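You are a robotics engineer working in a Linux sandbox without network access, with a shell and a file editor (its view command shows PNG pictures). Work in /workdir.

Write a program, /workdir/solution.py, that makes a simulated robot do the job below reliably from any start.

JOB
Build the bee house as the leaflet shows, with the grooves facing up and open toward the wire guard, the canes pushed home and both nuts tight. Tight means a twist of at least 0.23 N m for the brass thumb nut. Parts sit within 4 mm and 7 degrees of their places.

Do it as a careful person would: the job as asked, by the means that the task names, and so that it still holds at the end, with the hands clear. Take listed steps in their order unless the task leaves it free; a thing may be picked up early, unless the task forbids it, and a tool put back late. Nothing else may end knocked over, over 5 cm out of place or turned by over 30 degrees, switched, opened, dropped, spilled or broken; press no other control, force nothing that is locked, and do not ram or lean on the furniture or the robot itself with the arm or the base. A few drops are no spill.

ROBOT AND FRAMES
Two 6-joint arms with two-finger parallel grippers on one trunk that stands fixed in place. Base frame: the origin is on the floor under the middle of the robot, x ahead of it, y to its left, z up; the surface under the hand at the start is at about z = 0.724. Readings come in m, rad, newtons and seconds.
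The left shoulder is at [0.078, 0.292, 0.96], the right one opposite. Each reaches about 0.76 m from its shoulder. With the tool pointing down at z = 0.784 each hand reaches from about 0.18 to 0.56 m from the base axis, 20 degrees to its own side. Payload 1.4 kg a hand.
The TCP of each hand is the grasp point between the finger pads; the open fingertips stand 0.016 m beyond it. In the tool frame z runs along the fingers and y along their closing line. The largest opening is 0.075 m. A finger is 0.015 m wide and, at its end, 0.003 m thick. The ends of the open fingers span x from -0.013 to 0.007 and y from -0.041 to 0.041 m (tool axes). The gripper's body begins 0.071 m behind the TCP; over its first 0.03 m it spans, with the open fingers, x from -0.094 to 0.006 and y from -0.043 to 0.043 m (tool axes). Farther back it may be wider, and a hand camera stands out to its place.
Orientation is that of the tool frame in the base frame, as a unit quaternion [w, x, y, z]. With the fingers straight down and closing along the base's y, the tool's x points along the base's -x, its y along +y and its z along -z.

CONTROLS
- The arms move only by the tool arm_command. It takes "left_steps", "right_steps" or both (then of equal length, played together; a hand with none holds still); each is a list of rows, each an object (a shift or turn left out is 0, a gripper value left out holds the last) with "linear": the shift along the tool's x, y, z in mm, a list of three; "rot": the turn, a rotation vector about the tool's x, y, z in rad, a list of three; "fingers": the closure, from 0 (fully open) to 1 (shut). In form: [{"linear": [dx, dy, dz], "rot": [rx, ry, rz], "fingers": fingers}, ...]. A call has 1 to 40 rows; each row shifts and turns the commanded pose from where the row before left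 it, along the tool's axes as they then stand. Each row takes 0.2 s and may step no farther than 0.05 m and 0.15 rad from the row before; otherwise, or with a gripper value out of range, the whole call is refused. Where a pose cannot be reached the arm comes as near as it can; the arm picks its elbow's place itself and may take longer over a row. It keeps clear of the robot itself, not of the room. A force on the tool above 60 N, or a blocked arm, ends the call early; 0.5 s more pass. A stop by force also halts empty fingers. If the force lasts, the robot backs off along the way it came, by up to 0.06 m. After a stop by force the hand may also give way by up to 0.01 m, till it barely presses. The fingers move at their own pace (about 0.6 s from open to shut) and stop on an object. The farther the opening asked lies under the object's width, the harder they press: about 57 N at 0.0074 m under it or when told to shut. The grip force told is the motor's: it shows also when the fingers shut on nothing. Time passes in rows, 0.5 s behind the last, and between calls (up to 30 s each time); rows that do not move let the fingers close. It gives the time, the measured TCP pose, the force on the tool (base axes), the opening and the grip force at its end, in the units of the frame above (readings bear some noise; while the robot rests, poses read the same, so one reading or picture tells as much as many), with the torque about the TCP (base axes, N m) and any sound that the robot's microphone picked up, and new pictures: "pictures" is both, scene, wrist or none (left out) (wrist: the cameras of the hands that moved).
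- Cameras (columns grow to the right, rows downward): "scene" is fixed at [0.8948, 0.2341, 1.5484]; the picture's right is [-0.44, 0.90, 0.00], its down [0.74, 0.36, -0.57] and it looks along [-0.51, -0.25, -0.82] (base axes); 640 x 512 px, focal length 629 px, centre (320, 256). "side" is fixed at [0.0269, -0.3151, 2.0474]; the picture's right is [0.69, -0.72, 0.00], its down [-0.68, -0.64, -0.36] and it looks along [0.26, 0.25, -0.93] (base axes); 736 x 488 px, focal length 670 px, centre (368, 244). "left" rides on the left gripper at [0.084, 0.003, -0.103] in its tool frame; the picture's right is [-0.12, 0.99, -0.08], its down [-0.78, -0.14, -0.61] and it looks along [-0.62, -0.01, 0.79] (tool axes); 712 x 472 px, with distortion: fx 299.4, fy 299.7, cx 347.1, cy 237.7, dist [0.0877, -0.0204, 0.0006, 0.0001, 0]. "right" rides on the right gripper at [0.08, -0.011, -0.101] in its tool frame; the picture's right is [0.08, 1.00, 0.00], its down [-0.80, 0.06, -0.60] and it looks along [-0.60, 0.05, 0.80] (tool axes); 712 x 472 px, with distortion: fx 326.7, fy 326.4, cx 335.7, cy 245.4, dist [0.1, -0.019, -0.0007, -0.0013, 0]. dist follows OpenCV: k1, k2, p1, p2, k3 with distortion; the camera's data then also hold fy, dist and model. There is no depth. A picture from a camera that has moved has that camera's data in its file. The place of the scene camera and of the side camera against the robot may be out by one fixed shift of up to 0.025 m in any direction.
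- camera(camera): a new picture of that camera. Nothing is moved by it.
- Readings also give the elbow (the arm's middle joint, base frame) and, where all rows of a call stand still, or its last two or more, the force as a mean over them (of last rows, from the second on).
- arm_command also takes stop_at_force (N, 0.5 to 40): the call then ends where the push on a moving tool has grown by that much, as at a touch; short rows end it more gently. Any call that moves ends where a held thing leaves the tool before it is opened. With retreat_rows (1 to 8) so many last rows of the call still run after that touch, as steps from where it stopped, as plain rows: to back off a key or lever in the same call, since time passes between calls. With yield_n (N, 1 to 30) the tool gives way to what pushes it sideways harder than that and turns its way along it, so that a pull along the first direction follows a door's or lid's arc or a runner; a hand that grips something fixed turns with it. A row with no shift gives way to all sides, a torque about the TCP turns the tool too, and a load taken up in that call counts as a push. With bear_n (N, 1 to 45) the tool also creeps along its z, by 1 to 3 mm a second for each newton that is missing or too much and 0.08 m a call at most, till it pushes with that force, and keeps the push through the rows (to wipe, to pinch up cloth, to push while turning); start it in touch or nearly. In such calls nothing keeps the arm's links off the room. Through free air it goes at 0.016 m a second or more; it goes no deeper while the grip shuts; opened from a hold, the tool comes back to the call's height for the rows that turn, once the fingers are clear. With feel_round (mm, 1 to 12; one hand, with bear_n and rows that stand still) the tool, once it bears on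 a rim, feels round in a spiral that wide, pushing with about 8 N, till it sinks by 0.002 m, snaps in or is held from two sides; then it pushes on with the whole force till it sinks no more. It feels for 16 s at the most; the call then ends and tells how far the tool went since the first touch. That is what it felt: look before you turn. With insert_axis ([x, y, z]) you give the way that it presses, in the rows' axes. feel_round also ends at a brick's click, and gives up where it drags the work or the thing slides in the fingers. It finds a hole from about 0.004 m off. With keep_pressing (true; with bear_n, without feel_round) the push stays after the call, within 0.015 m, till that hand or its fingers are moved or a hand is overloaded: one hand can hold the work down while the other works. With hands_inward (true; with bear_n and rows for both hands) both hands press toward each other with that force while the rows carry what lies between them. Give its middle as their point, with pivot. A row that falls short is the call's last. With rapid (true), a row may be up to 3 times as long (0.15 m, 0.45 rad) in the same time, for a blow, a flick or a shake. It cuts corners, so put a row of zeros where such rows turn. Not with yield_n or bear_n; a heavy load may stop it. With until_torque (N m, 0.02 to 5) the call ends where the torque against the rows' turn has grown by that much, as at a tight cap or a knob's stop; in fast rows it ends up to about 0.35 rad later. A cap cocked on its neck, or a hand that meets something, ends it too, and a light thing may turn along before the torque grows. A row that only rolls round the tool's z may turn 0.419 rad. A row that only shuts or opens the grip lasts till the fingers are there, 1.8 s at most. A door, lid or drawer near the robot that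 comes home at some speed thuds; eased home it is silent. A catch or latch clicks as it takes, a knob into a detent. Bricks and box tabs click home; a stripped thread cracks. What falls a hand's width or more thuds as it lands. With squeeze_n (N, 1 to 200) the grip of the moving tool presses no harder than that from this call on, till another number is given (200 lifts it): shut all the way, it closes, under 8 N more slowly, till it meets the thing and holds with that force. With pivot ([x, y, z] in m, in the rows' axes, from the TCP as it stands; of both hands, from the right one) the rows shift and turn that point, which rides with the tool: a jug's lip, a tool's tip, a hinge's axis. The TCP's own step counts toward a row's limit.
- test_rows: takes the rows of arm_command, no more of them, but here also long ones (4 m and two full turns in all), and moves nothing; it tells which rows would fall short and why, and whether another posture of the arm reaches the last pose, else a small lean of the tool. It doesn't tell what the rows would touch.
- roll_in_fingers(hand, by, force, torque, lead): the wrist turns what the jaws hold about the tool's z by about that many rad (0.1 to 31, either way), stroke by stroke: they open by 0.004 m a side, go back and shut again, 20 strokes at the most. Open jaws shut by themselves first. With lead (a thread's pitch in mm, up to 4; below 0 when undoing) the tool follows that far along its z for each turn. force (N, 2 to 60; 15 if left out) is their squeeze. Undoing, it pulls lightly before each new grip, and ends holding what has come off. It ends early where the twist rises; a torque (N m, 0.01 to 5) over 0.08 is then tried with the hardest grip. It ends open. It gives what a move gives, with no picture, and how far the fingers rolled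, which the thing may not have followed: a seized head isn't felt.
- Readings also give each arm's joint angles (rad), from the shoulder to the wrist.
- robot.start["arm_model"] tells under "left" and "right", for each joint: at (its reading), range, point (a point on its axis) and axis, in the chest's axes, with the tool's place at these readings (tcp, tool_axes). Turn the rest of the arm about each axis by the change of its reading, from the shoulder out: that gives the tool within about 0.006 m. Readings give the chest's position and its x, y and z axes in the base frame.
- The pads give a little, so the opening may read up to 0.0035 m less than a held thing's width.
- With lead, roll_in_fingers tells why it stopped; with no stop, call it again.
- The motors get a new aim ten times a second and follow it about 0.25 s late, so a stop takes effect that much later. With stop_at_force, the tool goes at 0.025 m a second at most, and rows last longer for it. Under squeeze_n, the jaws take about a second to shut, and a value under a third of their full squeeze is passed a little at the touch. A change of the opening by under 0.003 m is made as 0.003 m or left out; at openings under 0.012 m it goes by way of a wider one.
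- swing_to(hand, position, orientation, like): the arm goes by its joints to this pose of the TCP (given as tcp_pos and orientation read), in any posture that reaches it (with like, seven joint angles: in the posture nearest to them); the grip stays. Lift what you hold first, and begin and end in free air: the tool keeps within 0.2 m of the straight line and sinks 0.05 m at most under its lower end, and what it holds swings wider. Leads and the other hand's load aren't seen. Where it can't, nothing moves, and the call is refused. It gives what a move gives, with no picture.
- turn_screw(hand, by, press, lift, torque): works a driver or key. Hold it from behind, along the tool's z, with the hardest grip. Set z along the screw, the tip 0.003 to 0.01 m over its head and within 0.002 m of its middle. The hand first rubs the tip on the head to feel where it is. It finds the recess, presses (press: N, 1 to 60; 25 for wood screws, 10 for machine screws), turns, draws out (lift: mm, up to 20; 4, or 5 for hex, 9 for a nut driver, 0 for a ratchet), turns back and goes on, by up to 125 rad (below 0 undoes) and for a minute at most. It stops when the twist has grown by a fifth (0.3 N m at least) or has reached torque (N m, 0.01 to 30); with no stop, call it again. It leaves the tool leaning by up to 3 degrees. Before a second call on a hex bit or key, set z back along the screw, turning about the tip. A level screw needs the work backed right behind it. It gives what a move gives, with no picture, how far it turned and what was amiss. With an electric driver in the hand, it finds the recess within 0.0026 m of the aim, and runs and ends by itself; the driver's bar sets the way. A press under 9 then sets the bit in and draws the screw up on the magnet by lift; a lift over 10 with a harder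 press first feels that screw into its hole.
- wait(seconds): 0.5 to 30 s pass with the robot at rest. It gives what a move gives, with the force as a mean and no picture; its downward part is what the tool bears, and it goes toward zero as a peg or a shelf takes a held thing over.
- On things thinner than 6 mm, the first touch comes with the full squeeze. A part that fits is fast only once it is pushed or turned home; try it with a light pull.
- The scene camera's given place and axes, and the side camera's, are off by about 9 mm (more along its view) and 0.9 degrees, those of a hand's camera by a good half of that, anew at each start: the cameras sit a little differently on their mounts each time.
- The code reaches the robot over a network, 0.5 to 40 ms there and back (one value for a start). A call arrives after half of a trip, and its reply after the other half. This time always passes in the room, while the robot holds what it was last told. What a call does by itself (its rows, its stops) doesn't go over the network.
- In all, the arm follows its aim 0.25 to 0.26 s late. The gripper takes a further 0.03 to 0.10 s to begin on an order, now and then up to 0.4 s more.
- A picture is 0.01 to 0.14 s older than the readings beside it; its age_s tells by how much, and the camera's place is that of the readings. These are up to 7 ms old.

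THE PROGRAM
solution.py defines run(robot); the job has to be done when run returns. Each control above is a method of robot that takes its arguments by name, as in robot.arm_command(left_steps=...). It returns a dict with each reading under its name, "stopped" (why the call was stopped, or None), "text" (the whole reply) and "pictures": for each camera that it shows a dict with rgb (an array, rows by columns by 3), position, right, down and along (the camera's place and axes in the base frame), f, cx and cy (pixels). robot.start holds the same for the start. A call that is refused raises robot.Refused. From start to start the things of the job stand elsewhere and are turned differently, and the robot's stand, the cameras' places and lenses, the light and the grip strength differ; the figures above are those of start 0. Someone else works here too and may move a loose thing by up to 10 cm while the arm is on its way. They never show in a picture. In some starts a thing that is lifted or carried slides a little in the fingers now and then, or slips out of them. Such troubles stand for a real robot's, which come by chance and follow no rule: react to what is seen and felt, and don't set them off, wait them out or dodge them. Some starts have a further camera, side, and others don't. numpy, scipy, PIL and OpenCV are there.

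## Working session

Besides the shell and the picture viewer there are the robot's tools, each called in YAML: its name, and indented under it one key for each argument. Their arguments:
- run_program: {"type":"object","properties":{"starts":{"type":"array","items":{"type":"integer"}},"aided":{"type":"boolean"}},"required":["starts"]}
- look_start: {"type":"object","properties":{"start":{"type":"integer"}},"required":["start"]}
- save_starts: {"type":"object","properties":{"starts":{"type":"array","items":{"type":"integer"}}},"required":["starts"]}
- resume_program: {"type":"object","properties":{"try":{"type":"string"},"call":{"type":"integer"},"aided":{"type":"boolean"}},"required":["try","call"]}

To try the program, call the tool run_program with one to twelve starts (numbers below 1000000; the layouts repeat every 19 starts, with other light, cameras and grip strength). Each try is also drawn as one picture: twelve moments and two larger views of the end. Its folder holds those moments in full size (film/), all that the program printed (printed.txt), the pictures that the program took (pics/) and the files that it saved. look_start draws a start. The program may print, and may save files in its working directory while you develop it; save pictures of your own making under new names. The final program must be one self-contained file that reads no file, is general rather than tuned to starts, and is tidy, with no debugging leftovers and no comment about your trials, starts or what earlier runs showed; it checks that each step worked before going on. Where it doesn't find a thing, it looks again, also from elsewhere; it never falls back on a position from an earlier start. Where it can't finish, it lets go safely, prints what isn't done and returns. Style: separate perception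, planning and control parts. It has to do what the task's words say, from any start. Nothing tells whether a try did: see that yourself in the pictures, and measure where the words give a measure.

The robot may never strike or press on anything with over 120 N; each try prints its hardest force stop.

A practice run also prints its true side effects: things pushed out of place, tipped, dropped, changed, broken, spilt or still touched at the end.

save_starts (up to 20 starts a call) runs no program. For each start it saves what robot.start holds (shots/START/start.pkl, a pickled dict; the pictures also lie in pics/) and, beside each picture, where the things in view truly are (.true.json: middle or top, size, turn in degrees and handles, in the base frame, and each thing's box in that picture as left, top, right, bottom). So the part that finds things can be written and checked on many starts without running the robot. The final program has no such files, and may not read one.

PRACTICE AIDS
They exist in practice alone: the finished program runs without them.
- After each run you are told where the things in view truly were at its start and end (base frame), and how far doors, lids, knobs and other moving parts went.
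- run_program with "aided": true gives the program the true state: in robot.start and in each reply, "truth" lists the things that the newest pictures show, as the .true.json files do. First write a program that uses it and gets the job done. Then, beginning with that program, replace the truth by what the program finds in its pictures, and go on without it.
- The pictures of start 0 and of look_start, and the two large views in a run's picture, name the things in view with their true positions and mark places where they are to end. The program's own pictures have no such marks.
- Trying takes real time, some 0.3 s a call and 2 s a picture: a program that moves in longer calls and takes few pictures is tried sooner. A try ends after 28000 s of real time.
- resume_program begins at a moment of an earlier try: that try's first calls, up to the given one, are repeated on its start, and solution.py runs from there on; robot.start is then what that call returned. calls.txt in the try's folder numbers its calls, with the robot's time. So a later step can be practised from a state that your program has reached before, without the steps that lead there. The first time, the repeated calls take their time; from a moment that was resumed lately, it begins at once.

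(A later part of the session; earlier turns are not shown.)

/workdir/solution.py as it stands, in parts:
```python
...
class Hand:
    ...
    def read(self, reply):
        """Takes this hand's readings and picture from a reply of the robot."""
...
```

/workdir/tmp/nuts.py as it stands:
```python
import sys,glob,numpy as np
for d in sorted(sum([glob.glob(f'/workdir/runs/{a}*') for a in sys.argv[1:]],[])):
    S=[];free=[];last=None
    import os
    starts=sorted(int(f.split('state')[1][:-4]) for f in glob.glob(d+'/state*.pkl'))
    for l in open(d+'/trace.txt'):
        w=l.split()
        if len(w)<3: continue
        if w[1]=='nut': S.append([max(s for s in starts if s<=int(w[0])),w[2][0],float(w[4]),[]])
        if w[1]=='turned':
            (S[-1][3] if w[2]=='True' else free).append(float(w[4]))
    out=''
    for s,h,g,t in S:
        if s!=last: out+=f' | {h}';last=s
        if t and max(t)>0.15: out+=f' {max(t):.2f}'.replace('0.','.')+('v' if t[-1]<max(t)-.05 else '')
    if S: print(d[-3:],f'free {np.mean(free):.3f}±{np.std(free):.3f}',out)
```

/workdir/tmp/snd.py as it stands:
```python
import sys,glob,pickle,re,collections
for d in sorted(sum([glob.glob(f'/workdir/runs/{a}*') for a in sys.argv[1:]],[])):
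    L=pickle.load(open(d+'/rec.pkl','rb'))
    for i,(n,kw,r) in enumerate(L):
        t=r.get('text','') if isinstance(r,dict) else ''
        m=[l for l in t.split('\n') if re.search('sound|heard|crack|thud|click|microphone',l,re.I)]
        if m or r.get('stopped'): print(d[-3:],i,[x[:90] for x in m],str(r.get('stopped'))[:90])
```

run_program:
  starts: [215,216,217,218,219,220,221,222,223,224]

```text
start 215: the program ran to its end; ended at 1409 s after 545 calls; force stops 0; side effects: none; picture: runs/083_start215/film.png
truly, at the start (base frame, m): bee house floor middle [0.522, 0.023, 0.778], turned -71.0 degrees; pale nest tray middle [0.371, -0.38, 0.723], turned 68.0 degrees; pale nest tray middle [0.334, -0.137, 0.723], turned -100.0 degrees; pale nest tray middle [0.373, -0.062, 0.723], turned -86.0 degrees; dark nest tray middle [0.356, 0.044, 0.723], turned 24.0 degrees; dark nest tray middle [0.33, 0.343, 0.723], turned 105.0 degrees; dark nest tray middle [0.359, -0.26, 0.723], turned -91.0 degrees; cane block middle [0.325, 0.183, 0.727], turned 106.0 degrees; cane block middle [0.632, 0.351, 0.727], turned -178.0 degrees; bamboo cane middle [0.466, 0.451, 0.727], turned -82.0 degrees; bamboo cane middle [0.47, 0.421, 0.727], turned -82.0 degrees; bamboo cane middle [0.475, 0.387, 0.727], turned -82.0 degrees; bamboo cane middle [0.49, 0.358, 0.727], turned -82.0 degrees; short wall middle [0.54, -0.093, 0.766], turned 8.0 degrees; long wall middle [0.552, -0.177, 0.766], turned -172.0 degrees; short wall middle [0.548, -0.149, 0.766], turned 8.0 degrees
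truly, at the end (base frame, m): bee house floor middle [0.369, 0.003, 0.778], turned -88.0 degrees; pale nest tray middle [0.371, 0.038, 0.781], turned -89.0 degrees; pale nest tray middle [0.372, 0.038, 0.765], turned -89.0 degrees; pale nest tray middle [0.372, 0.038, 0.749], turned -88.0 degrees; dark nest tray middle [0.374, -0.031, 0.749], turned -88.0 degrees; dark nest tray middle [0.374, -0.031, 0.781], turned -88.0 degrees; dark nest tray middle [0.374, -0.031, 0.765], turned -88.0 degrees; cane block middle [0.371, 0.038, 0.801], turned -88.0 degrees; cane block middle [0.374, -0.031, 0.801], turned -87.0 degrees; bamboo cane middle [0.365, 0.025, 0.801], turned -88.0 degrees; bamboo cane middle [0.369, -0.044, 0.801], turned -87.0 degrees; short wall middle [0.371, 0.072, 0.772], turned 2.0 degrees; long wall middle [0.431, 0.006, 0.772], turned -88.0 degrees; short wall middle [0.373, 0.003, 0.772], turned 2.0 degrees; wire guard middle [0.309, 0.001, 0.772], turned -88.0 degrees; short wall middle [0.375, -0.066, 0.772], turned 2.0 degrees
The bee house is built and both nuts are tight.
real 2850 in calls 2603 calls 546

start 216: the program ran to its end; ended at 1511 s after 558 calls; force stops 0; side effects: none; picture: runs/083_start216/film.png
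truly, at the start (base frame, m): bee house floor middle [0.452, 0.001, 0.784], turned -86.0 degrees; pale nest tray middle [0.266, 0.355, 0.729], turned 53.0 degrees; pale nest tray middle [0.293, 0.076, 0.729], turned -110.0 degrees; pale nest tray middle [0.26, 0.168, 0.729], turned -61.0 degrees; dark nest tray middle [0.257, 0.255, 0.729], turned -87.0 degrees; dark nest tray middle [0.282, -0.344, 0.729], turned 157.0 degrees; dark nest tray middle [0.279, -0.109, 0.729], turned -61.0 degrees; cane block middle [0.283, -0.224, 0.733], turned 92.0 degrees; cane block middle [0.283, -0.026, 0.733], turned 120.0 degrees; bamboo cane middle [0.42, 0.433, 0.733], turned -84.0 degrees; bamboo cane middle [0.423, 0.403, 0.733], turned -84.0 degrees; bamboo cane middle [0.426, 0.37, 0.733], turned -84.0 degrees; bamboo cane middle [0.429, 0.338, 0.733], turned -84.0 degrees; short wall middle [0.471, -0.114, 0.772], turned 6.0 degrees; long wall middle [0.474, -0.141, 0.772], turned 6.0 degrees; short wall middle [0.477, -0.169, 0.772], turned 6.0 degrees
truly, at the end (base frame, m): bee house floor middle [0.379, -0.003, 0.784], turned -85.0 degrees; pale nest tray middle [0.379, 0.031, 0.787], turned -87.0 degrees; pale nest tray middle [0.38, 0.031, 0.755], turned -86.0 degrees; pale nest tray middle [0.38, 0.032, 0.771], turned -86.0 degrees; dark nest tray middle [0.385, -0.037, 0.787], turned -86.0 degrees; dark nest tray middle [0.385, -0.037, 0.755], turned -86.0 degrees; dark nest tray middle [0.385, -0.037, 0.771], turned -86.0 degrees; cane block middle [0.385, -0.037, 0.807], turned -85.0 degrees; cane block middle [0.38, 0.031, 0.807], turned -87.0 degrees; bamboo cane middle [0.374, 0.018, 0.807], turned -87.0 degrees; bamboo cane middle [0.373, 0.043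, 0.807], turned -87.0 degrees; bamboo cane middle [0.378, -0.026, 0.807], turned -84.0 degrees; bamboo cane middle [0.381, -0.05, 0.807], turned -85.0 degrees; short wall middle [0.383, -0.003, 0.778], turned 5.0 degrees; long wall middle [0.44, 0.001, 0.778], turned 95.0 degrees; short wall middle [0.377, 0.066, 0.778], turned 5.0 degrees
The bee house is built and both nuts are tight.
real 2904 in calls 2585 calls 559

start 217: the program ran to its end; ended at 1403 s after 532 calls; force stops 0; side effects: none; picture: runs/083_start217/film.png
truly, at the start (base frame, m): bee house floor middle [0.52, -0.135, 0.79], turned -90.0 degrees; pale nest tray middle [0.402, 0.123, 0.735], turned 85.0 degrees; pale nest tray middle [0.294, -0.341, 0.735], turned 90.0 degrees; pale nest tray middle [0.247, -0.445, 0.735], turned 137.0 degrees; dark nest tray middle [0.31, -0.068, 0.735], turned -178.0 degrees; dark nest tray middle [0.402, -0.052, 0.735], turned -175.0 degrees; dark nest tray middle [0.303, -0.245, 0.735], turned 94.0 degrees; cane block middle [0.343, 0.048, 0.739], turned -96.0 degrees; cane block middle [0.479, 0.25, 0.739], turned 140.0 degrees; bamboo cane middle [0.603, 0.284, 0.739], turned -100.0 degrees; bamboo cane middle [0.599, 0.253, 0.739], turned -100.0 degrees; bamboo cane middle [0.591, 0.221, 0.739], turned -100.0 degrees; bamboo cane middle [0.586, 0.189, 0.739], turned -100.0 degrees; short wall middle [0.502, -0.256, 0.778], turned -10.0 degrees; long wall middle [0.497, -0.284, 0.778], turned -10.0 degrees; short wall middle [0.493, -0.312, 0.778], turned -10.0 degrees
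truly, at the end (base frame, m): bee house floor middle [0.367, -0.02, 0.79], turned -91.0 degrees; pale nest tray middle [0.371, 0.014, 0.793], turned -91.0 degrees; pale nest tray middle [0.371, 0.014, 0.777], turned -91.0 degrees; pale nest tray middle [0.371, 0.015, 0.761], turned -91.0 degrees; dark nest tray middle [0.37, -0.054, 0.761], turned -90.0 degrees; dark nest tray middle [0.371, -0.055, 0.793], turned -91.0 degrees; dark nest tray middle [0.37, -0.054, 0.777], turned -90.0 degrees; cane block middle [0.37, -0.054, 0.813], turned -90.0 degrees; cane block middle [0.371, 0.014, 0.813], turned -91.0 degrees; bamboo cane middle [0.364, 0.002, 0.812], turned -92.0 degrees; bamboo cane middle [0.364, -0.067, 0.812], turned -91.0 degrees; bamboo cane middle [0.364, -0.042, 0.812], turned -90.0 degrees; bamboo cane middle [0.364, 0.027, 0.813], turned -91.0 degrees; short wall middle [0.371, -0.02, 0.784], turned -1.0 degrees; long wall middle [0.429, -0.021, 0.784], turned 89.0 degrees; short wall middle [0.372, 0.049, 0.784], turned -1.0 degrees
The bee house is built and both nuts are tight.
real 2725 in calls 2447 calls 533

start 218: the program ran to its end; ended at 1481 s after 547 calls; force stops 0; side effects: none; picture: runs/083_start218/film.png
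truly, at the start (base frame, m): bee house floor middle [0.424, -0.13, 0.78], turned -97.0 degrees; pale nest tray middle [0.259, -0.292, 0.725], turned -96.0 degrees; pale nest tray middle [0.265, 0.044, 0.725], turned -95.0 degrees; pale nest tray middle [0.247, -0.161, 0.725], turned 101.0 degrees; dark nest tray middle [0.256, 0.113, 0.725], turned -94.0 degrees; dark nest tray middle [0.232, -0.502, 0.725], turned 18.0 degrees; dark nest tray middle [0.249, -0.032, 0.725], turned 73.0 degrees; cane block middle [0.279, -0.387, 0.729], turned 160.0 degrees; cane block middle [0.242, 0.201, 0.729], turned -96.0 degrees; bamboo cane middle [0.471, 0.281, 0.729], turned -94.0 degrees; bamboo cane middle [0.468, 0.249, 0.729], turned -94.0 degrees; bamboo cane middle [0.466, 0.216, 0.729], turned -94.0 degrees; bamboo cane middle [0.464, 0.184, 0.729], turned -94.0 degrees; short wall middle [0.43, -0.268, 0.768], turned -4.0 degrees; long wall middle [0.428, -0.296, 0.768], turned -4.0 degrees; short wall middle [0.426, -0.324, 0.768], turned -4.0 degrees
truly, at the end (base frame, m): bee house floor middle [0.369, -0.124, 0.78], turned -107.0 degrees; pale nest tray middle [0.382, -0.092, 0.783], turned -108.0 degrees; pale nest tray middle [0.383, -0.092, 0.751], turned -107.0 degrees; pale nest tray middle [0.382, -0.092, 0.767], turned -107.0 degrees; dark nest tray middle [0.363, -0.158, 0.751], turned -107.0 degrees; dark nest tray middle [0.363, -0.157, 0.783], turned -107.0 degrees; dark nest tray middle [0.363, -0.158, 0.767], turned -107.0 degrees; cane block middle [0.363, -0.158, 0.803], turned -106.0 degrees; cane block middle [0.383, -0.092, 0.803], turned -108.0 degrees; bamboo cane middle [0.373, -0.102, 0.802], turned -109.0 degrees; bamboo cane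 middle [0.361, -0.145, 0.802], turned -105.0 degrees; short wall middle [0.393, -0.059, 0.774], turned -17.0 degrees; long wall middle [0.428, -0.142, 0.774], turned 73.0 degrees; short wall middle [0.373, -0.125, 0.774], turned -17.0 degrees; wire guard middle [0.311, -0.106, 0.774], turned 73.0 degrees; short wall middle [0.353, -0.191, 0.774], turned -17.0 degrees
The bee house is built and both nuts are tight.
real 2909 in calls 2574 calls 548

start 219: the program ran to its end; ended at 1515 s after 545 calls; force stops 0; side effects: none; picture: runs/083_start219/film.png
truly, at the start (base frame, m): bee house floor middle [0.406, -0.04, 0.781], turned -87.0 degrees; pale nest tray middle [0.319, -0.33, 0.726], turned -87.0 degrees; pale nest tray middle [0.262, -0.236, 0.726], turned -81.0 degrees; pale nest tray middle [0.206, 0.086, 0.726], turned -88.0 degrees; dark nest tray middle [0.26, 0.164, 0.726], turned -75.0 degrees; dark nest tray middle [0.278, -0.486, 0.726], turned -153.0 degrees; dark nest tray middle [0.259, 0.244, 0.726], turned -85.0 degrees; cane block middle [0.241, -0.018, 0.73], turned -57.0 degrees; cane block middle [0.265, -0.119, 0.73], turned -31.0 degrees; bamboo cane middle [0.393, 0.375, 0.73], turned -83.0 degrees; bamboo cane middle [0.396, 0.345, 0.73], turned -83.0 degrees; bamboo cane middle [0.4, 0.312, 0.73], turned -83.0 degrees; bamboo cane middle [0.411, 0.281, 0.73], turned -85.0 degrees; short wall middle [0.451, -0.171, 0.769], turned 7.0 degrees; long wall middle [0.454, -0.199, 0.769], turned 7.0 degrees; short wall middle [0.457, -0.226, 0.769], turned 7.0 degrees
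truly, at the end (base frame, m): bee house floor middle [0.376, -0.029, 0.781], turned -89.0 degrees; pale nest tray middle [0.379, 0.006, 0.752], turned -89.0 degrees; pale nest tray middle [0.379, 0.006, 0.784], turned -90.0 degrees; pale nest tray middle [0.379, 0.005, 0.768], turned -90.0 degrees; dark nest tray middle [0.38, -0.064, 0.768], turned -90.0 degrees; dark nest tray middle [0.381, -0.063, 0.784], turned -90.0 degrees; dark nest tray middle [0.38, -0.063, 0.752], turned -89.0 degrees; cane block middle [0.379, 0.006, 0.804], turned -89.0 degrees; cane block middle [0.38, -0.063, 0.804], turned -88.0 degrees; bamboo cane middle [0.373, 0.018, 0.804], turned -90.0 degrees; bamboo cane middle [0.374, -0.051, 0.804], turned -88.0 degrees; bamboo cane middle [0.373, -0.006, 0.804], turned -90.0 degrees; bamboo cane middle [0.375, -0.076, 0.804], turned -88.0 degrees; short wall middle [0.381, -0.098, 0.775], turned 1.0 degrees; long wall middle [0.438, -0.028, 0.775], turned 91.0 degrees; short wall middle [0.378, 0.04, 0.775], turned 1.0 degrees
The bee house is built and both nuts are tight.
real 2567 in calls 2217 calls 546

start 220: the program ran to its end; ended at 1630 s after 565 calls; force stops 0; side effects: none; picture: runs/083_start220/film.png
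truly, at the start (base frame, m): bee house floor middle [0.438, -0.113, 0.782], turned -92.0 degrees; pale nest tray middle [0.35, 0.197, 0.727], turned 114.0 degrees; pale nest tray middle [0.247, -0.257, 0.727], turned -108.0 degrees; pale nest tray middle [0.243, -0.392, 0.727], turned -65.0 degrees; dark nest tray middle [0.262, 0.112, 0.727], turned -90.0 degrees; dark nest tray middle [0.483, -0.415, 0.727], turned 93.0 degrees; dark nest tray middle [0.289, -0.151, 0.727], turned -131.0 degrees; cane block middle [0.257, -0.038, 0.731], turned -115.0 degrees; cane block middle [0.315, 0.042, 0.731], turned 109.0 degrees; bamboo cane middle [0.48, 0.292, 0.73], turned -92.0 degrees; bamboo cane middle [0.479, 0.261, 0.73], turned -92.0 degrees; bamboo cane middle [0.478, 0.228, 0.73], turned -92.0 degrees; bamboo cane middle [0.477, 0.196, 0.73], turned -92.0 degrees; short wall middle [0.456, -0.257, 0.77], turned -2.0 degrees; long wall middle [0.455, -0.285, 0.77], turned -2.0 degrees; short wall middle [0.454, -0.313, 0.77], turned -2.0 degrees
truly, at the end (base frame, m): bee house floor middle [0.379, -0.092, 0.782], turned -96.0 degrees; pale nest tray middle [0.386, -0.058, 0.753], turned -96.0 degrees; pale nest tray middle [0.386, -0.058, 0.785], turned -97.0 degrees; pale nest tray middle [0.386, -0.058, 0.769], turned -96.0 degrees; dark nest tray middle [0.379, -0.126, 0.769], turned -96.0 degrees; dark nest tray middle [0.379, -0.126, 0.785], turned -96.0 degrees; dark nest tray middle [0.379, -0.127, 0.753], turned -96.0 degrees; cane block middle [0.386, -0.058, 0.805], turned -97.0 degrees; bamboo cane middle [0.379, -0.069, 0.804], turned -96.0 degrees; bamboo cane middle [0.382, -0.044, 0.804], turned -97.0 degrees; bamboo cane middle [0.374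, -0.113, 0.804], turned -95.0 degrees; short wall middle [0.39, -0.023, 0.776], turned -6.0 degrees; long wall middle [0.44, -0.098, 0.775], turned 84.0 degrees; short wall middle [0.382, -0.092, 0.775], turned -6.0 degrees; wire guard middle [0.319, -0.085, 0.775], turned 84.0 degrees; short wall middle [0.375, -0.16, 0.775], turned -6.0 degrees
The bee house is built and both nuts are tight.
real 2898 in calls 2480 calls 566

start 221: the program ran to its end; ended at 1359 s after 510 calls; force stops 0; side effects: none; picture: runs/083_start221/film.png
truly, at the start (base frame, m): bee house floor middle [0.547, -0.027, 0.791], turned -85.0 degrees; pale nest tray middle [0.421, 0.37, 0.736], turned -102.0 degrees; pale nest tray middle [0.345, -0.316, 0.736], turned -77.0 degrees; pale nest tray middle [0.357, 0.061, 0.736], turned -114.0 degrees; dark nest tray middle [0.338, -0.145, 0.736], turned -93.0 degrees; dark nest tray middle [0.353, -0.044, 0.736], turned -6.0 degrees; dark nest tray middle [0.341, -0.214, 0.736], turned -97.0 degrees; cane block middle [0.352, 0.141, 0.74], turned 87.0 degrees; cane block middle [0.37, 0.225, 0.74], turned 86.0 degrees; bamboo cane middle [0.577, 0.41, 0.739], turned -93.0 degrees; bamboo cane middle [0.582, 0.378, 0.739], turned -95.0 degrees; bamboo cane middle [0.58, 0.346, 0.739], turned -93.0 degrees; bamboo cane middle [0.55, 0.317, 0.739], turned -94.0 degrees; short wall middle [0.541, -0.138, 0.779], turned -3.0 degrees; long wall middle [0.54, -0.166, 0.779], turned -3.0 degrees; short wall middle [0.538, -0.194, 0.779], turned -3.0 degrees
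truly, at the end (base frame, m): bee house floor middle [0.361, -0.014, 0.791], turned -91.0 degrees; pale nest tray middle [0.365, 0.02, 0.778], turned -92.0 degrees; pale nest tray middle [0.365, 0.021, 0.794], turned -91.0 degrees; pale nest tray middle [0.365, 0.02, 0.762], turned -91.0 degrees; dark nest tray middle [0.365, -0.049, 0.778], turned -91.0 degrees; dark nest tray middle [0.364, -0.048, 0.762], turned -91.0 degrees; dark nest tray middle [0.364, -0.048, 0.794], turned -90.0 degrees; cane block middle [0.366, 0.021, 0.814], turned -91.0 degrees; cane block middle [0.364, -0.049, 0.814], turned -91.0 degrees; bamboo cane middle [0.36, 0.008, 0.813], turned -91.0 degrees; bamboo cane middle [0.358, -0.037, 0.813], turned -91.0 degrees; bamboo cane middle [0.357, -0.061, 0.813], turned -91.0 degrees; bamboo cane middle [0.36, 0.033, 0.813], turned -91.0 degrees; short wall middle [0.366, 0.055, 0.785], turned -1.0 degrees; long wall middle [0.423, -0.015, 0.784], turned 89.0 degrees; short wall middle [0.364, -0.083, 0.784], turned -1.0 degrees
The bee house is built and both nuts are tight.
real 2598 in calls 2345 calls 511

start 222: the program ran to its end; ended at 1303 s after 512 calls; force stops 0; side effects: none; picture: runs/083_start222/film.png
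truly, at the start (base frame, m): bee house floor middle [0.456, -0.051, 0.783], turned -95.0 degrees; pale nest tray middle [0.291, 0.367, 0.728], turned -160.0 degrees; pale nest tray middle [0.316, -0.26, 0.728], turned -103.0 degrees; pale nest tray middle [0.29, -0.364, 0.728], turned -24.0 degrees; dark nest tray middle [0.325, -0.048, 0.728], turned 178.0 degrees; dark nest tray middle [0.244, -0.055, 0.728], turned -170.0 degrees; dark nest tray middle [0.278, -0.152, 0.728], turned -94.0 degrees; cane block middle [0.279, 0.065, 0.732], turned -101.0 degrees; cane block middle [0.304, 0.186, 0.732], turned 174.0 degrees; bamboo cane middle [0.48, 0.381, 0.731], turned -89.0 degrees; bamboo cane middle [0.48, 0.35, 0.731], turned -89.0 degrees; bamboo cane middle [0.48, 0.317, 0.731], turned -89.0 degrees; bamboo cane middle [0.481, 0.285, 0.731], turned -89.0 degrees; short wall middle [0.482, -0.169, 0.771], turned 1.0 degrees; long wall middle [0.482, -0.197, 0.771], turned 1.0 degrees; short wall middle [0.483, -0.225, 0.771], turned 1.0 degrees
truly, at the end (base frame, m): bee house floor middle [0.38, -0.029, 0.783], turned -91.0 degrees; pale nest tray middle [0.384, 0.005, 0.77], turned -91.0 degrees; pale nest tray middle [0.384, 0.005, 0.786], turned -92.0 degrees; pale nest tray middle [0.384, 0.005, 0.754], turned -91.0 degrees; dark nest tray middle [0.384, -0.064, 0.754], turned -91.0 degrees; dark nest tray middle [0.383, -0.064, 0.77], turned -90.0 degrees; dark nest tray middle [0.383, -0.064, 0.786], turned -91.0 degrees; cane block middle [0.383, -0.064, 0.806], turned -92.0 degrees; cane block middle [0.384, 0.005, 0.806], turned -91.0 degrees; bamboo cane middle [0.378, 0.018, 0.805], turned -92.0 degrees; bamboo cane middle [0.378,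 -0.007, 0.805], turned -92.0 degrees; bamboo cane middle [0.377, -0.076, 0.805], turned -93.0 degrees; short wall middle [0.384, -0.029, 0.777], turned -1.0 degrees; long wall middle [0.442, -0.03, 0.777], turned 89.0 degrees; short wall middle [0.384, 0.04, 0.777], turned -1.0 degrees; wire guard middle [0.32, -0.028, 0.776], turned 89.0 degrees
The bee house is built and both nuts are tight.
real 2627 in calls 2397 calls 513

start 223: the program ran to its end; ended at 1366 s after 514 calls; force stops 0; side effects: none; picture: runs/083_start223/film.png
truly, at the start (base frame, m): bee house floor middle [0.434, -0.005, 0.777], turned -79.0 degrees; pale nest tray middle [0.303, 0.042, 0.722], turned -164.0 degrees; pale nest tray middle [0.242, 0.256, 0.722], turned -86.0 degrees; pale nest tray middle [0.286, -0.147, 0.722], turned -84.0 degrees; dark nest tray middle [0.244, 0.16, 0.722], turned -84.0 degrees; dark nest tray middle [0.263, -0.345, 0.722], turned 168.0 degrees; dark nest tray middle [0.32, -0.211, 0.722], turned 97.0 degrees; cane block middle [0.252, 0.332, 0.726], turned -80.0 degrees; cane block middle [0.296, -0.062, 0.726], turned -66.0 degrees; bamboo cane middle [0.451, 0.415, 0.726], turned -88.0 degrees; bamboo cane middle [0.452, 0.385, 0.726], turned -88.0 degrees; bamboo cane middle [0.453, 0.351, 0.726], turned -88.0 degrees; bamboo cane middle [0.446, 0.32, 0.726], turned -88.0 degrees; short wall middle [0.465, -0.134, 0.765], turned 2.0 degrees; long wall middle [0.466, -0.162, 0.765], turned 2.0 degrees; short wall middle [0.466, -0.19, 0.765], turned 2.0 degrees
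truly, at the end (base frame, m): bee house floor middle [0.375, -0.005, 0.777], turned -89.0 degrees; pale nest tray middle [0.378, 0.029, 0.748], turned -89.0 degrees; pale nest tray middle [0.378, 0.03, 0.78], turned -90.0 degrees; pale nest tray middle [0.377, 0.03, 0.764], turned -90.0 degrees; dark nest tray middle [0.379, -0.04, 0.764], turned -89.0 degrees; dark nest tray middle [0.379, -0.039, 0.748], turned -89.0 degrees; dark nest tray middle [0.379, -0.039, 0.78], turned -88.0 degrees; cane block middle [0.378, 0.029, 0.8], turned -89.0 degrees; cane block middle [0.379, -0.039, 0.8], turned -88.0 degrees; bamboo cane middle [0.374, -0.052, 0.799], turned -88.0 degrees; bamboo cane middle [0.373, -0.027, 0.799], turned -87.0 degrees; bamboo cane middle [0.371, 0.042, 0.799], turned -89.0 degrees; short wall middle [0.38, -0.074, 0.771], turned 1.0 degrees; long wall middle [0.436, -0.004, 0.771], turned 91.0 degrees; short wall middle [0.378, 0.064, 0.771], turned 1.0 degrees; wire guard middle [0.315, -0.005, 0.771], turned 91.0 degrees
The bee house is built and both nuts are tight.
real 2686 in calls 2423 calls 515

start 224: the program ran to its end; ended at 1456 s after 515 calls; force stops 0; side effects: none; picture: runs/083_start224/film.png
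truly, at the start (base frame, m): bee house floor middle [0.473, -0.116, 0.787], turned -90.0 degrees; pale nest tray middle [0.265, -0.339, 0.732], turned -49.0 degrees; pale nest tray middle [0.22, -0.144, 0.732], turned 132.0 degrees; pale nest tray middle [0.305, 0.065, 0.732], turned -79.0 degrees; dark nest tray middle [0.273, 0.322, 0.732], turned -72.0 degrees; dark nest tray middle [0.202, -0.492, 0.732], turned -127.0 degrees; dark nest tray middle [0.32, -0.208, 0.732], turned 8.0 degrees; cane block middle [0.299, 0.191, 0.736], turned -163.0 degrees; cane block middle [0.259, -0.007, 0.736], turned -89.0 degrees; bamboo cane middle [0.5, 0.293, 0.736], turned -96.0 degrees; bamboo cane middle [0.506, 0.261, 0.736], turned -95.0 degrees; bamboo cane middle [0.482, 0.232, 0.736], turned -96.0 degrees; bamboo cane middle [0.49, 0.197, 0.736], turned -96.0 degrees; short wall middle [0.438, -0.253, 0.775], turned -6.0 degrees; long wall middle [0.435, -0.281, 0.775], turned -6.0 degrees; short wall middle [0.432, -0.309, 0.775], turned -6.0 degrees
truly, at the end (base frame, m): bee house floor middle [0.374, -0.124, 0.787], turned -100.0 degrees; pale nest tray middle [0.384, -0.091, 0.79], turned -101.0 degrees; pale nest tray middle [0.384, -0.091, 0.758], turned -100.0 degrees; pale nest tray middle [0.384, -0.091, 0.774], turned -101.0 degrees; dark nest tray middle [0.371, -0.159, 0.774], turned -100.0 degrees; dark nest tray middle [0.371, -0.158, 0.79], turned -100.0 degrees; dark nest tray middle [0.372, -0.158, 0.758], turned -101.0 degrees; cane block middle [0.384, -0.091, 0.81], turned -100.0 degrees; cane block middle [0.372, -0.159, 0.81], turned -100.0 degrees; bamboo cane middle [0.367, -0.145, 0.81], turned -99.0 degrees; bamboo cane middle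 [0.363, -0.169, 0.81], turned 80.0 degrees; bamboo cane middle [0.38, -0.078, 0.809], turned -99.0 degrees; bamboo cane middle [0.376, -0.102, 0.809], turned -100.0 degrees; short wall middle [0.366, -0.193, 0.781], turned -10.0 degrees; long wall middle [0.435, -0.135, 0.781], turned 80.0 degrees; short wall middle [0.378, -0.125, 0.781], turned -10.0 degrees
The bee house is built and both nuts are tight.
real 2766 in calls 2388 calls 516
```

```bash
cd /workdir; cp -r src bak/src_1345; ./sm 083 | sed 's/ f1//g; s/| [0-9]*:/|/g; s/ [0-9]*:N[0-9]*=[-0-9.]*//g' | sed -E 's/\|(DT|PT|CB|SW|WG|LW|C|R|N)[lr](\([0-9]{1,2}\))?( P)? ?//g' | cut -c1-200; python3 tmp/nuts.py 083; python3 tmp/snd.py 083; grep -h "destination" runs/083*/trace.txt | awk '$3>12' | head
```

```text
083_start215 f2 f2 f2 (inf) pick f2 |drag |drag f2 
083_start216 
   !!73 the left hand was held up shove shove |drag f3 P |drag 
   !!253 the right hand was held up 
   !!262 the right hand was held up 
083_start217 f2 |drag |drag f3 f2
083_start218 
   !!69 the right hand was held up (inf) shove (inf) pick 
   !!114 the cane block has been moved shove f2 |drag 
083_start219 
   !!14 the right hand was held up f2 
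   !!156 the cane block has been moved 
   !!158 the cane block is turned otherwise than planned |drag f3 P |drag 
   !!344 the left hand was held up 
083_start220 f2 (inf) shove shove 
   !!132 the dark tray has been moved (inf) pick f2 |drag |drag f2 f2 f2
083_start221 f2 
   !!92 the left hand was held up 
   !!100 the cane block is turned otherwise than planned f4 |drag 
   !!189 the cane has been moved |drag 
   !!256 the right hand was held up f2 P 
083_start222 f2 f2 
   !!105 the cane block is turned otherwise than planned |drag f3 P |drag f4 
083_start223 
   !!92 the dark tray has been moved |drag |drag 
   !!283 the left hand was held up f2 
083_start224 pick (inf) pick 
   !!92 no free way for the right hand 
   !!126 the cane block is turned otherwise than planned |drag |drag f2 
215 free 0.011±0.024  | r .31v .40 | l .34v .35v | r .28v .28v .33v .33v
216 free 0.027±0.028  | r .39 | l .33v .36 | r .41
217 free 0.032±0.021  | r .38 | l .48 | r .51
218 free 0.022±0.021  | r .37 | r .36 | r .48
219 free 0.027±0.017  | r .36 | l .50 | r .40
220 free 0.025±0.022  | r .38 | r .41 | r .36
221 free 0.029±0.028  | l .31v .41 | r .40 | l .39
222 free 0.018±0.031  | l .33v .37 | r .37 | l .38
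223 free 0.019±0.030  | r .38 | l .35v .39 | r .35v .31v
224 free 0.027±0.030  | r .48 | r .39 | r .42
216 73 [] stopped in row 5 (left hand): the held thing left the tool; the commanded pose is now the 
216 253 [] stopped in row 5 (right hand): the held thing left the tool; the commanded pose is now the
216 262 [] stopped in row 6 (right hand): the held thing left the tool; the commanded pose is now the
218 69 [] stopped in row 11 (right hand): the held thing left the tool; the commanded pose is now th
219 14 [] stopped in row 11 (right hand): the held thing left the tool; the commanded pose is now th
219 344 [] stopped in row 9 (left hand): the held thing left the tool; the commanded pose is now the 
221 92 [] stopped in row 6 (left hand): the held thing left the tool; the commanded pose is now the 
221 256 [] stopped in row 6 (right hand): the held thing left the tool; the commanded pose is now the
223 283 [] stopped in row 5 (left hand): the held thing left the tool; the commanded pose is now the 
```

```bash
cd /workdir && ./mk && python3 tmp/lint.py | head -5 | cut -c1-100; grep -n -i -E "trace|_tb|open\(|pickle|truth|start [0-9]|TODO|debug|imwrite" solution.py | head; grep -n "print(" solution.py; sed -n 1,32p solution.py; sed -n '/    def grip(/,/    def move(/p' solution.py; sed -n '/    def fly(/,/    def glide/p' solution.py; cp solution.py bak/solution_final_1410.py
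```

```text
2522 solution.py
nodoc floor_shape 12
nodoc layer_shape 13
nodoc nut_shape 10
lines>120 0 max 120
['# Geometry: poses and the kinematics of the arms', '# The errors, six of each: joint offsets, join
2069:            if norm((tool - hand.pose)[:3, 3]) < 30 and np.trace(tool[:3, :3].T @ hand.pose[:3, :3]) > 2.95:
2518:        print("The bee house is built and both nuts are tight.")
2521:        print(f"Stopped: {reason}. Not done: {', '.join(dict.fromkeys(left))}.")
"""Builds the bee house of the leaflet with two arms and their wrist cameras.

Lengths are in millimetres, poses are 4 x 4 matrices in the base frame, joint
angles are in radians and all other angles in degrees.
"""
import contextlib
import copy
import itertools
from dataclasses import dataclass
from functools import cached_property

import cv2
import numpy as np
from scipy import ndimage
from scipy.spatial import ConvexHull
from scipy.spatial.transform import Rotation


# =============================================================================
# Geometry: poses and the kinematics of the arms
# =============================================================================

X, Y, Z = np.eye(3)
DOWN = np.diag([-1.0, 1.0, -1.0, 1.0])


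def rigid(rotation, position):
    rotation, position = np.asarray(rotation, float), np.asarray(position, float)
    result = np.zeros(np.broadcast_shapes(rotation.shape[:-2], position.shape[:-1]) + (4, 4))
    result[..., :3, :3], result[..., :3, 3], result[..., 3, 3] = rotation, position, 1.0
    return result

    def grip(self, hand, part, grasp, skew=0):
        """Looks at a part from just above and shuts the fingers on it; a grasp counts as failed until it holds."""
        opening = opening_for(part, skew)
        part.failed_grasps.append(grasp)
        self.travel(hand, shift(z=42) @ part.pose @ grasp, opening, picture=True)
        self.confirm(hand, part)
        tool = part.pose @ grasp
        hand.glide(shift(z=30) @ tool, tool)
        if is_down := (hand.pose - tool)[2, 3] < 8:
            hand.set_width(0)
        if not (is_down and grasps_on(part.shape, part.face).holds(hand.width)):
            hand.set_width(opening)
            hand.glide(shift(z=42) @ tool, picture=True)
            self.confirm(hand, part)
            raise Setback(f"the grasp of the {part.shape.name} failed")
        part.failed_grasps.pop()
        part.cramped = False

    def pick(self, hand, part, grasp, skew=0):
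        """Grips a part and lifts it clear of what it rests in."""
        self.grip(hand, part, grasp, skew)
        hand.held, hand.held_width, part.pose = part, hand.width, part.pose @ swivel(grasp, skew)
        part.attach(hand)
        part.local = shift(y=-transform(inverse(hand.pose), part.middle)[1]) @ part.local
        unsure = bool(skew) or part.shape is BLOCK
        self.lift(hand, 100 if part.shape in WALLS else 35, picture=unsure)
        if unsure:
            self.look([hand], {})

    def lift(self, hand, height, picture=False):
        """Raises the held part by a height, or out of the house, as far as the joints allow."""
        if hand.held.overlaps([self.floor]):
            height = max(self.room.table + ROD_TOP + 18 - hand.held.solids[..., 2].min(), height)
        tools = shift(z=np.linspace(0, height, 12)) @ hand.pose
        margins = hand.arm.margin(hand.joints_for(tools))
        hand.glide(tools[margins > min(margins[0], 0) - 0.02][-1], speed=120, picture=picture)

    def check_hold(self, hand):
        """Looks whether a part still sits in the fingers as it did, and else finds how it has slid."""
        part, hold = hand.held, hand.held.local
        if self.look([hand], {}).quality(part) < 0.5:
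            part.local = hold
            self.look([hand], {part: SLID_IN_HAND})

    def let_go(self, hand, parent, width, *way):
        hand.set_width(width)
        hand.held.attach(parent)
        hand.held = None
        hand.glide(*way, speed=140, picture=True)

    def put_down(self, hand, spot):
        part = hand.held
        self.travel(hand, shift(z=35) @ spot @ inverse(part.local), picture=True)
        self.look([hand], {})
        self.lower(hand, spot, shift(z=25) @ spot @ inverse(part.local))

    def lay_down(self, hand):
        """Puts down a part that has swung far in the fingers, its low end first, so that it swings back."""
        self.lift(hand, 10)
        part = hand.held
        pads = shift(*transform(inverse(part.local), 9 * Z))
        low_end = part.shape.solids.reshape(-1, 3)[part.solids[..., 2].argmin()]
        holds = part.local @ pads @ pose(tilt=np.linspace(0, -coordinates(part.pose)[4], 6)) @ inverse(pads)
        spot = self.planner.resting_place(hand, holds[-1])
        tool = spot @ inverse(holds[-1])
        way = shift(*transform(spot - tool @ holds, low_end).T) @ tool
        self.travel(hand, shift(z=25) @ way[0])
        part.local = holds[-1]
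        self.lower(hand, spot, *way)

    def lower(self, hand, spot, *way):
        """Takes the held part along a way onto a spot, lets go and looks where it rests."""
        part, tool = hand.held, spot @ inverse(hand.held.local)
        hand.glide(*way, shift(z=-1.5) @ tool)
        self.let_go(hand, None, GRASPS[part.shape].opening, shift(z=42) @ tool)
        part.pose = spot
        self.confirm(hand, part)

    def move(self, part, hand, grasp, spot):
    def fly(self, joints, width, **options):
        self.drift = np.eye(4)
        self.play(joints, 220, width, **options)
        miss = norm((self.reading - self.wanted)[:3, 3])
        if miss < 10 or norm(self.force) < 3:
            self.trim()
        elif miss > 20:
            self.glide(self.pose)
            raise Setback(f"the {self.side} hand was held up")

    def glide(self, *tools, speed=80, force=(0, 0, 0), **options):
```

```bash
cd /workdir && cmp solution.py bak/solution_final_1410.py && wc -l solution.py && python3 -c "import ast;ast.parse(open('solution.py').read())" && grep -n "open(\|pickle\|imwrite\|truth" solution.py | head
```

```text
2522 solution.py
```

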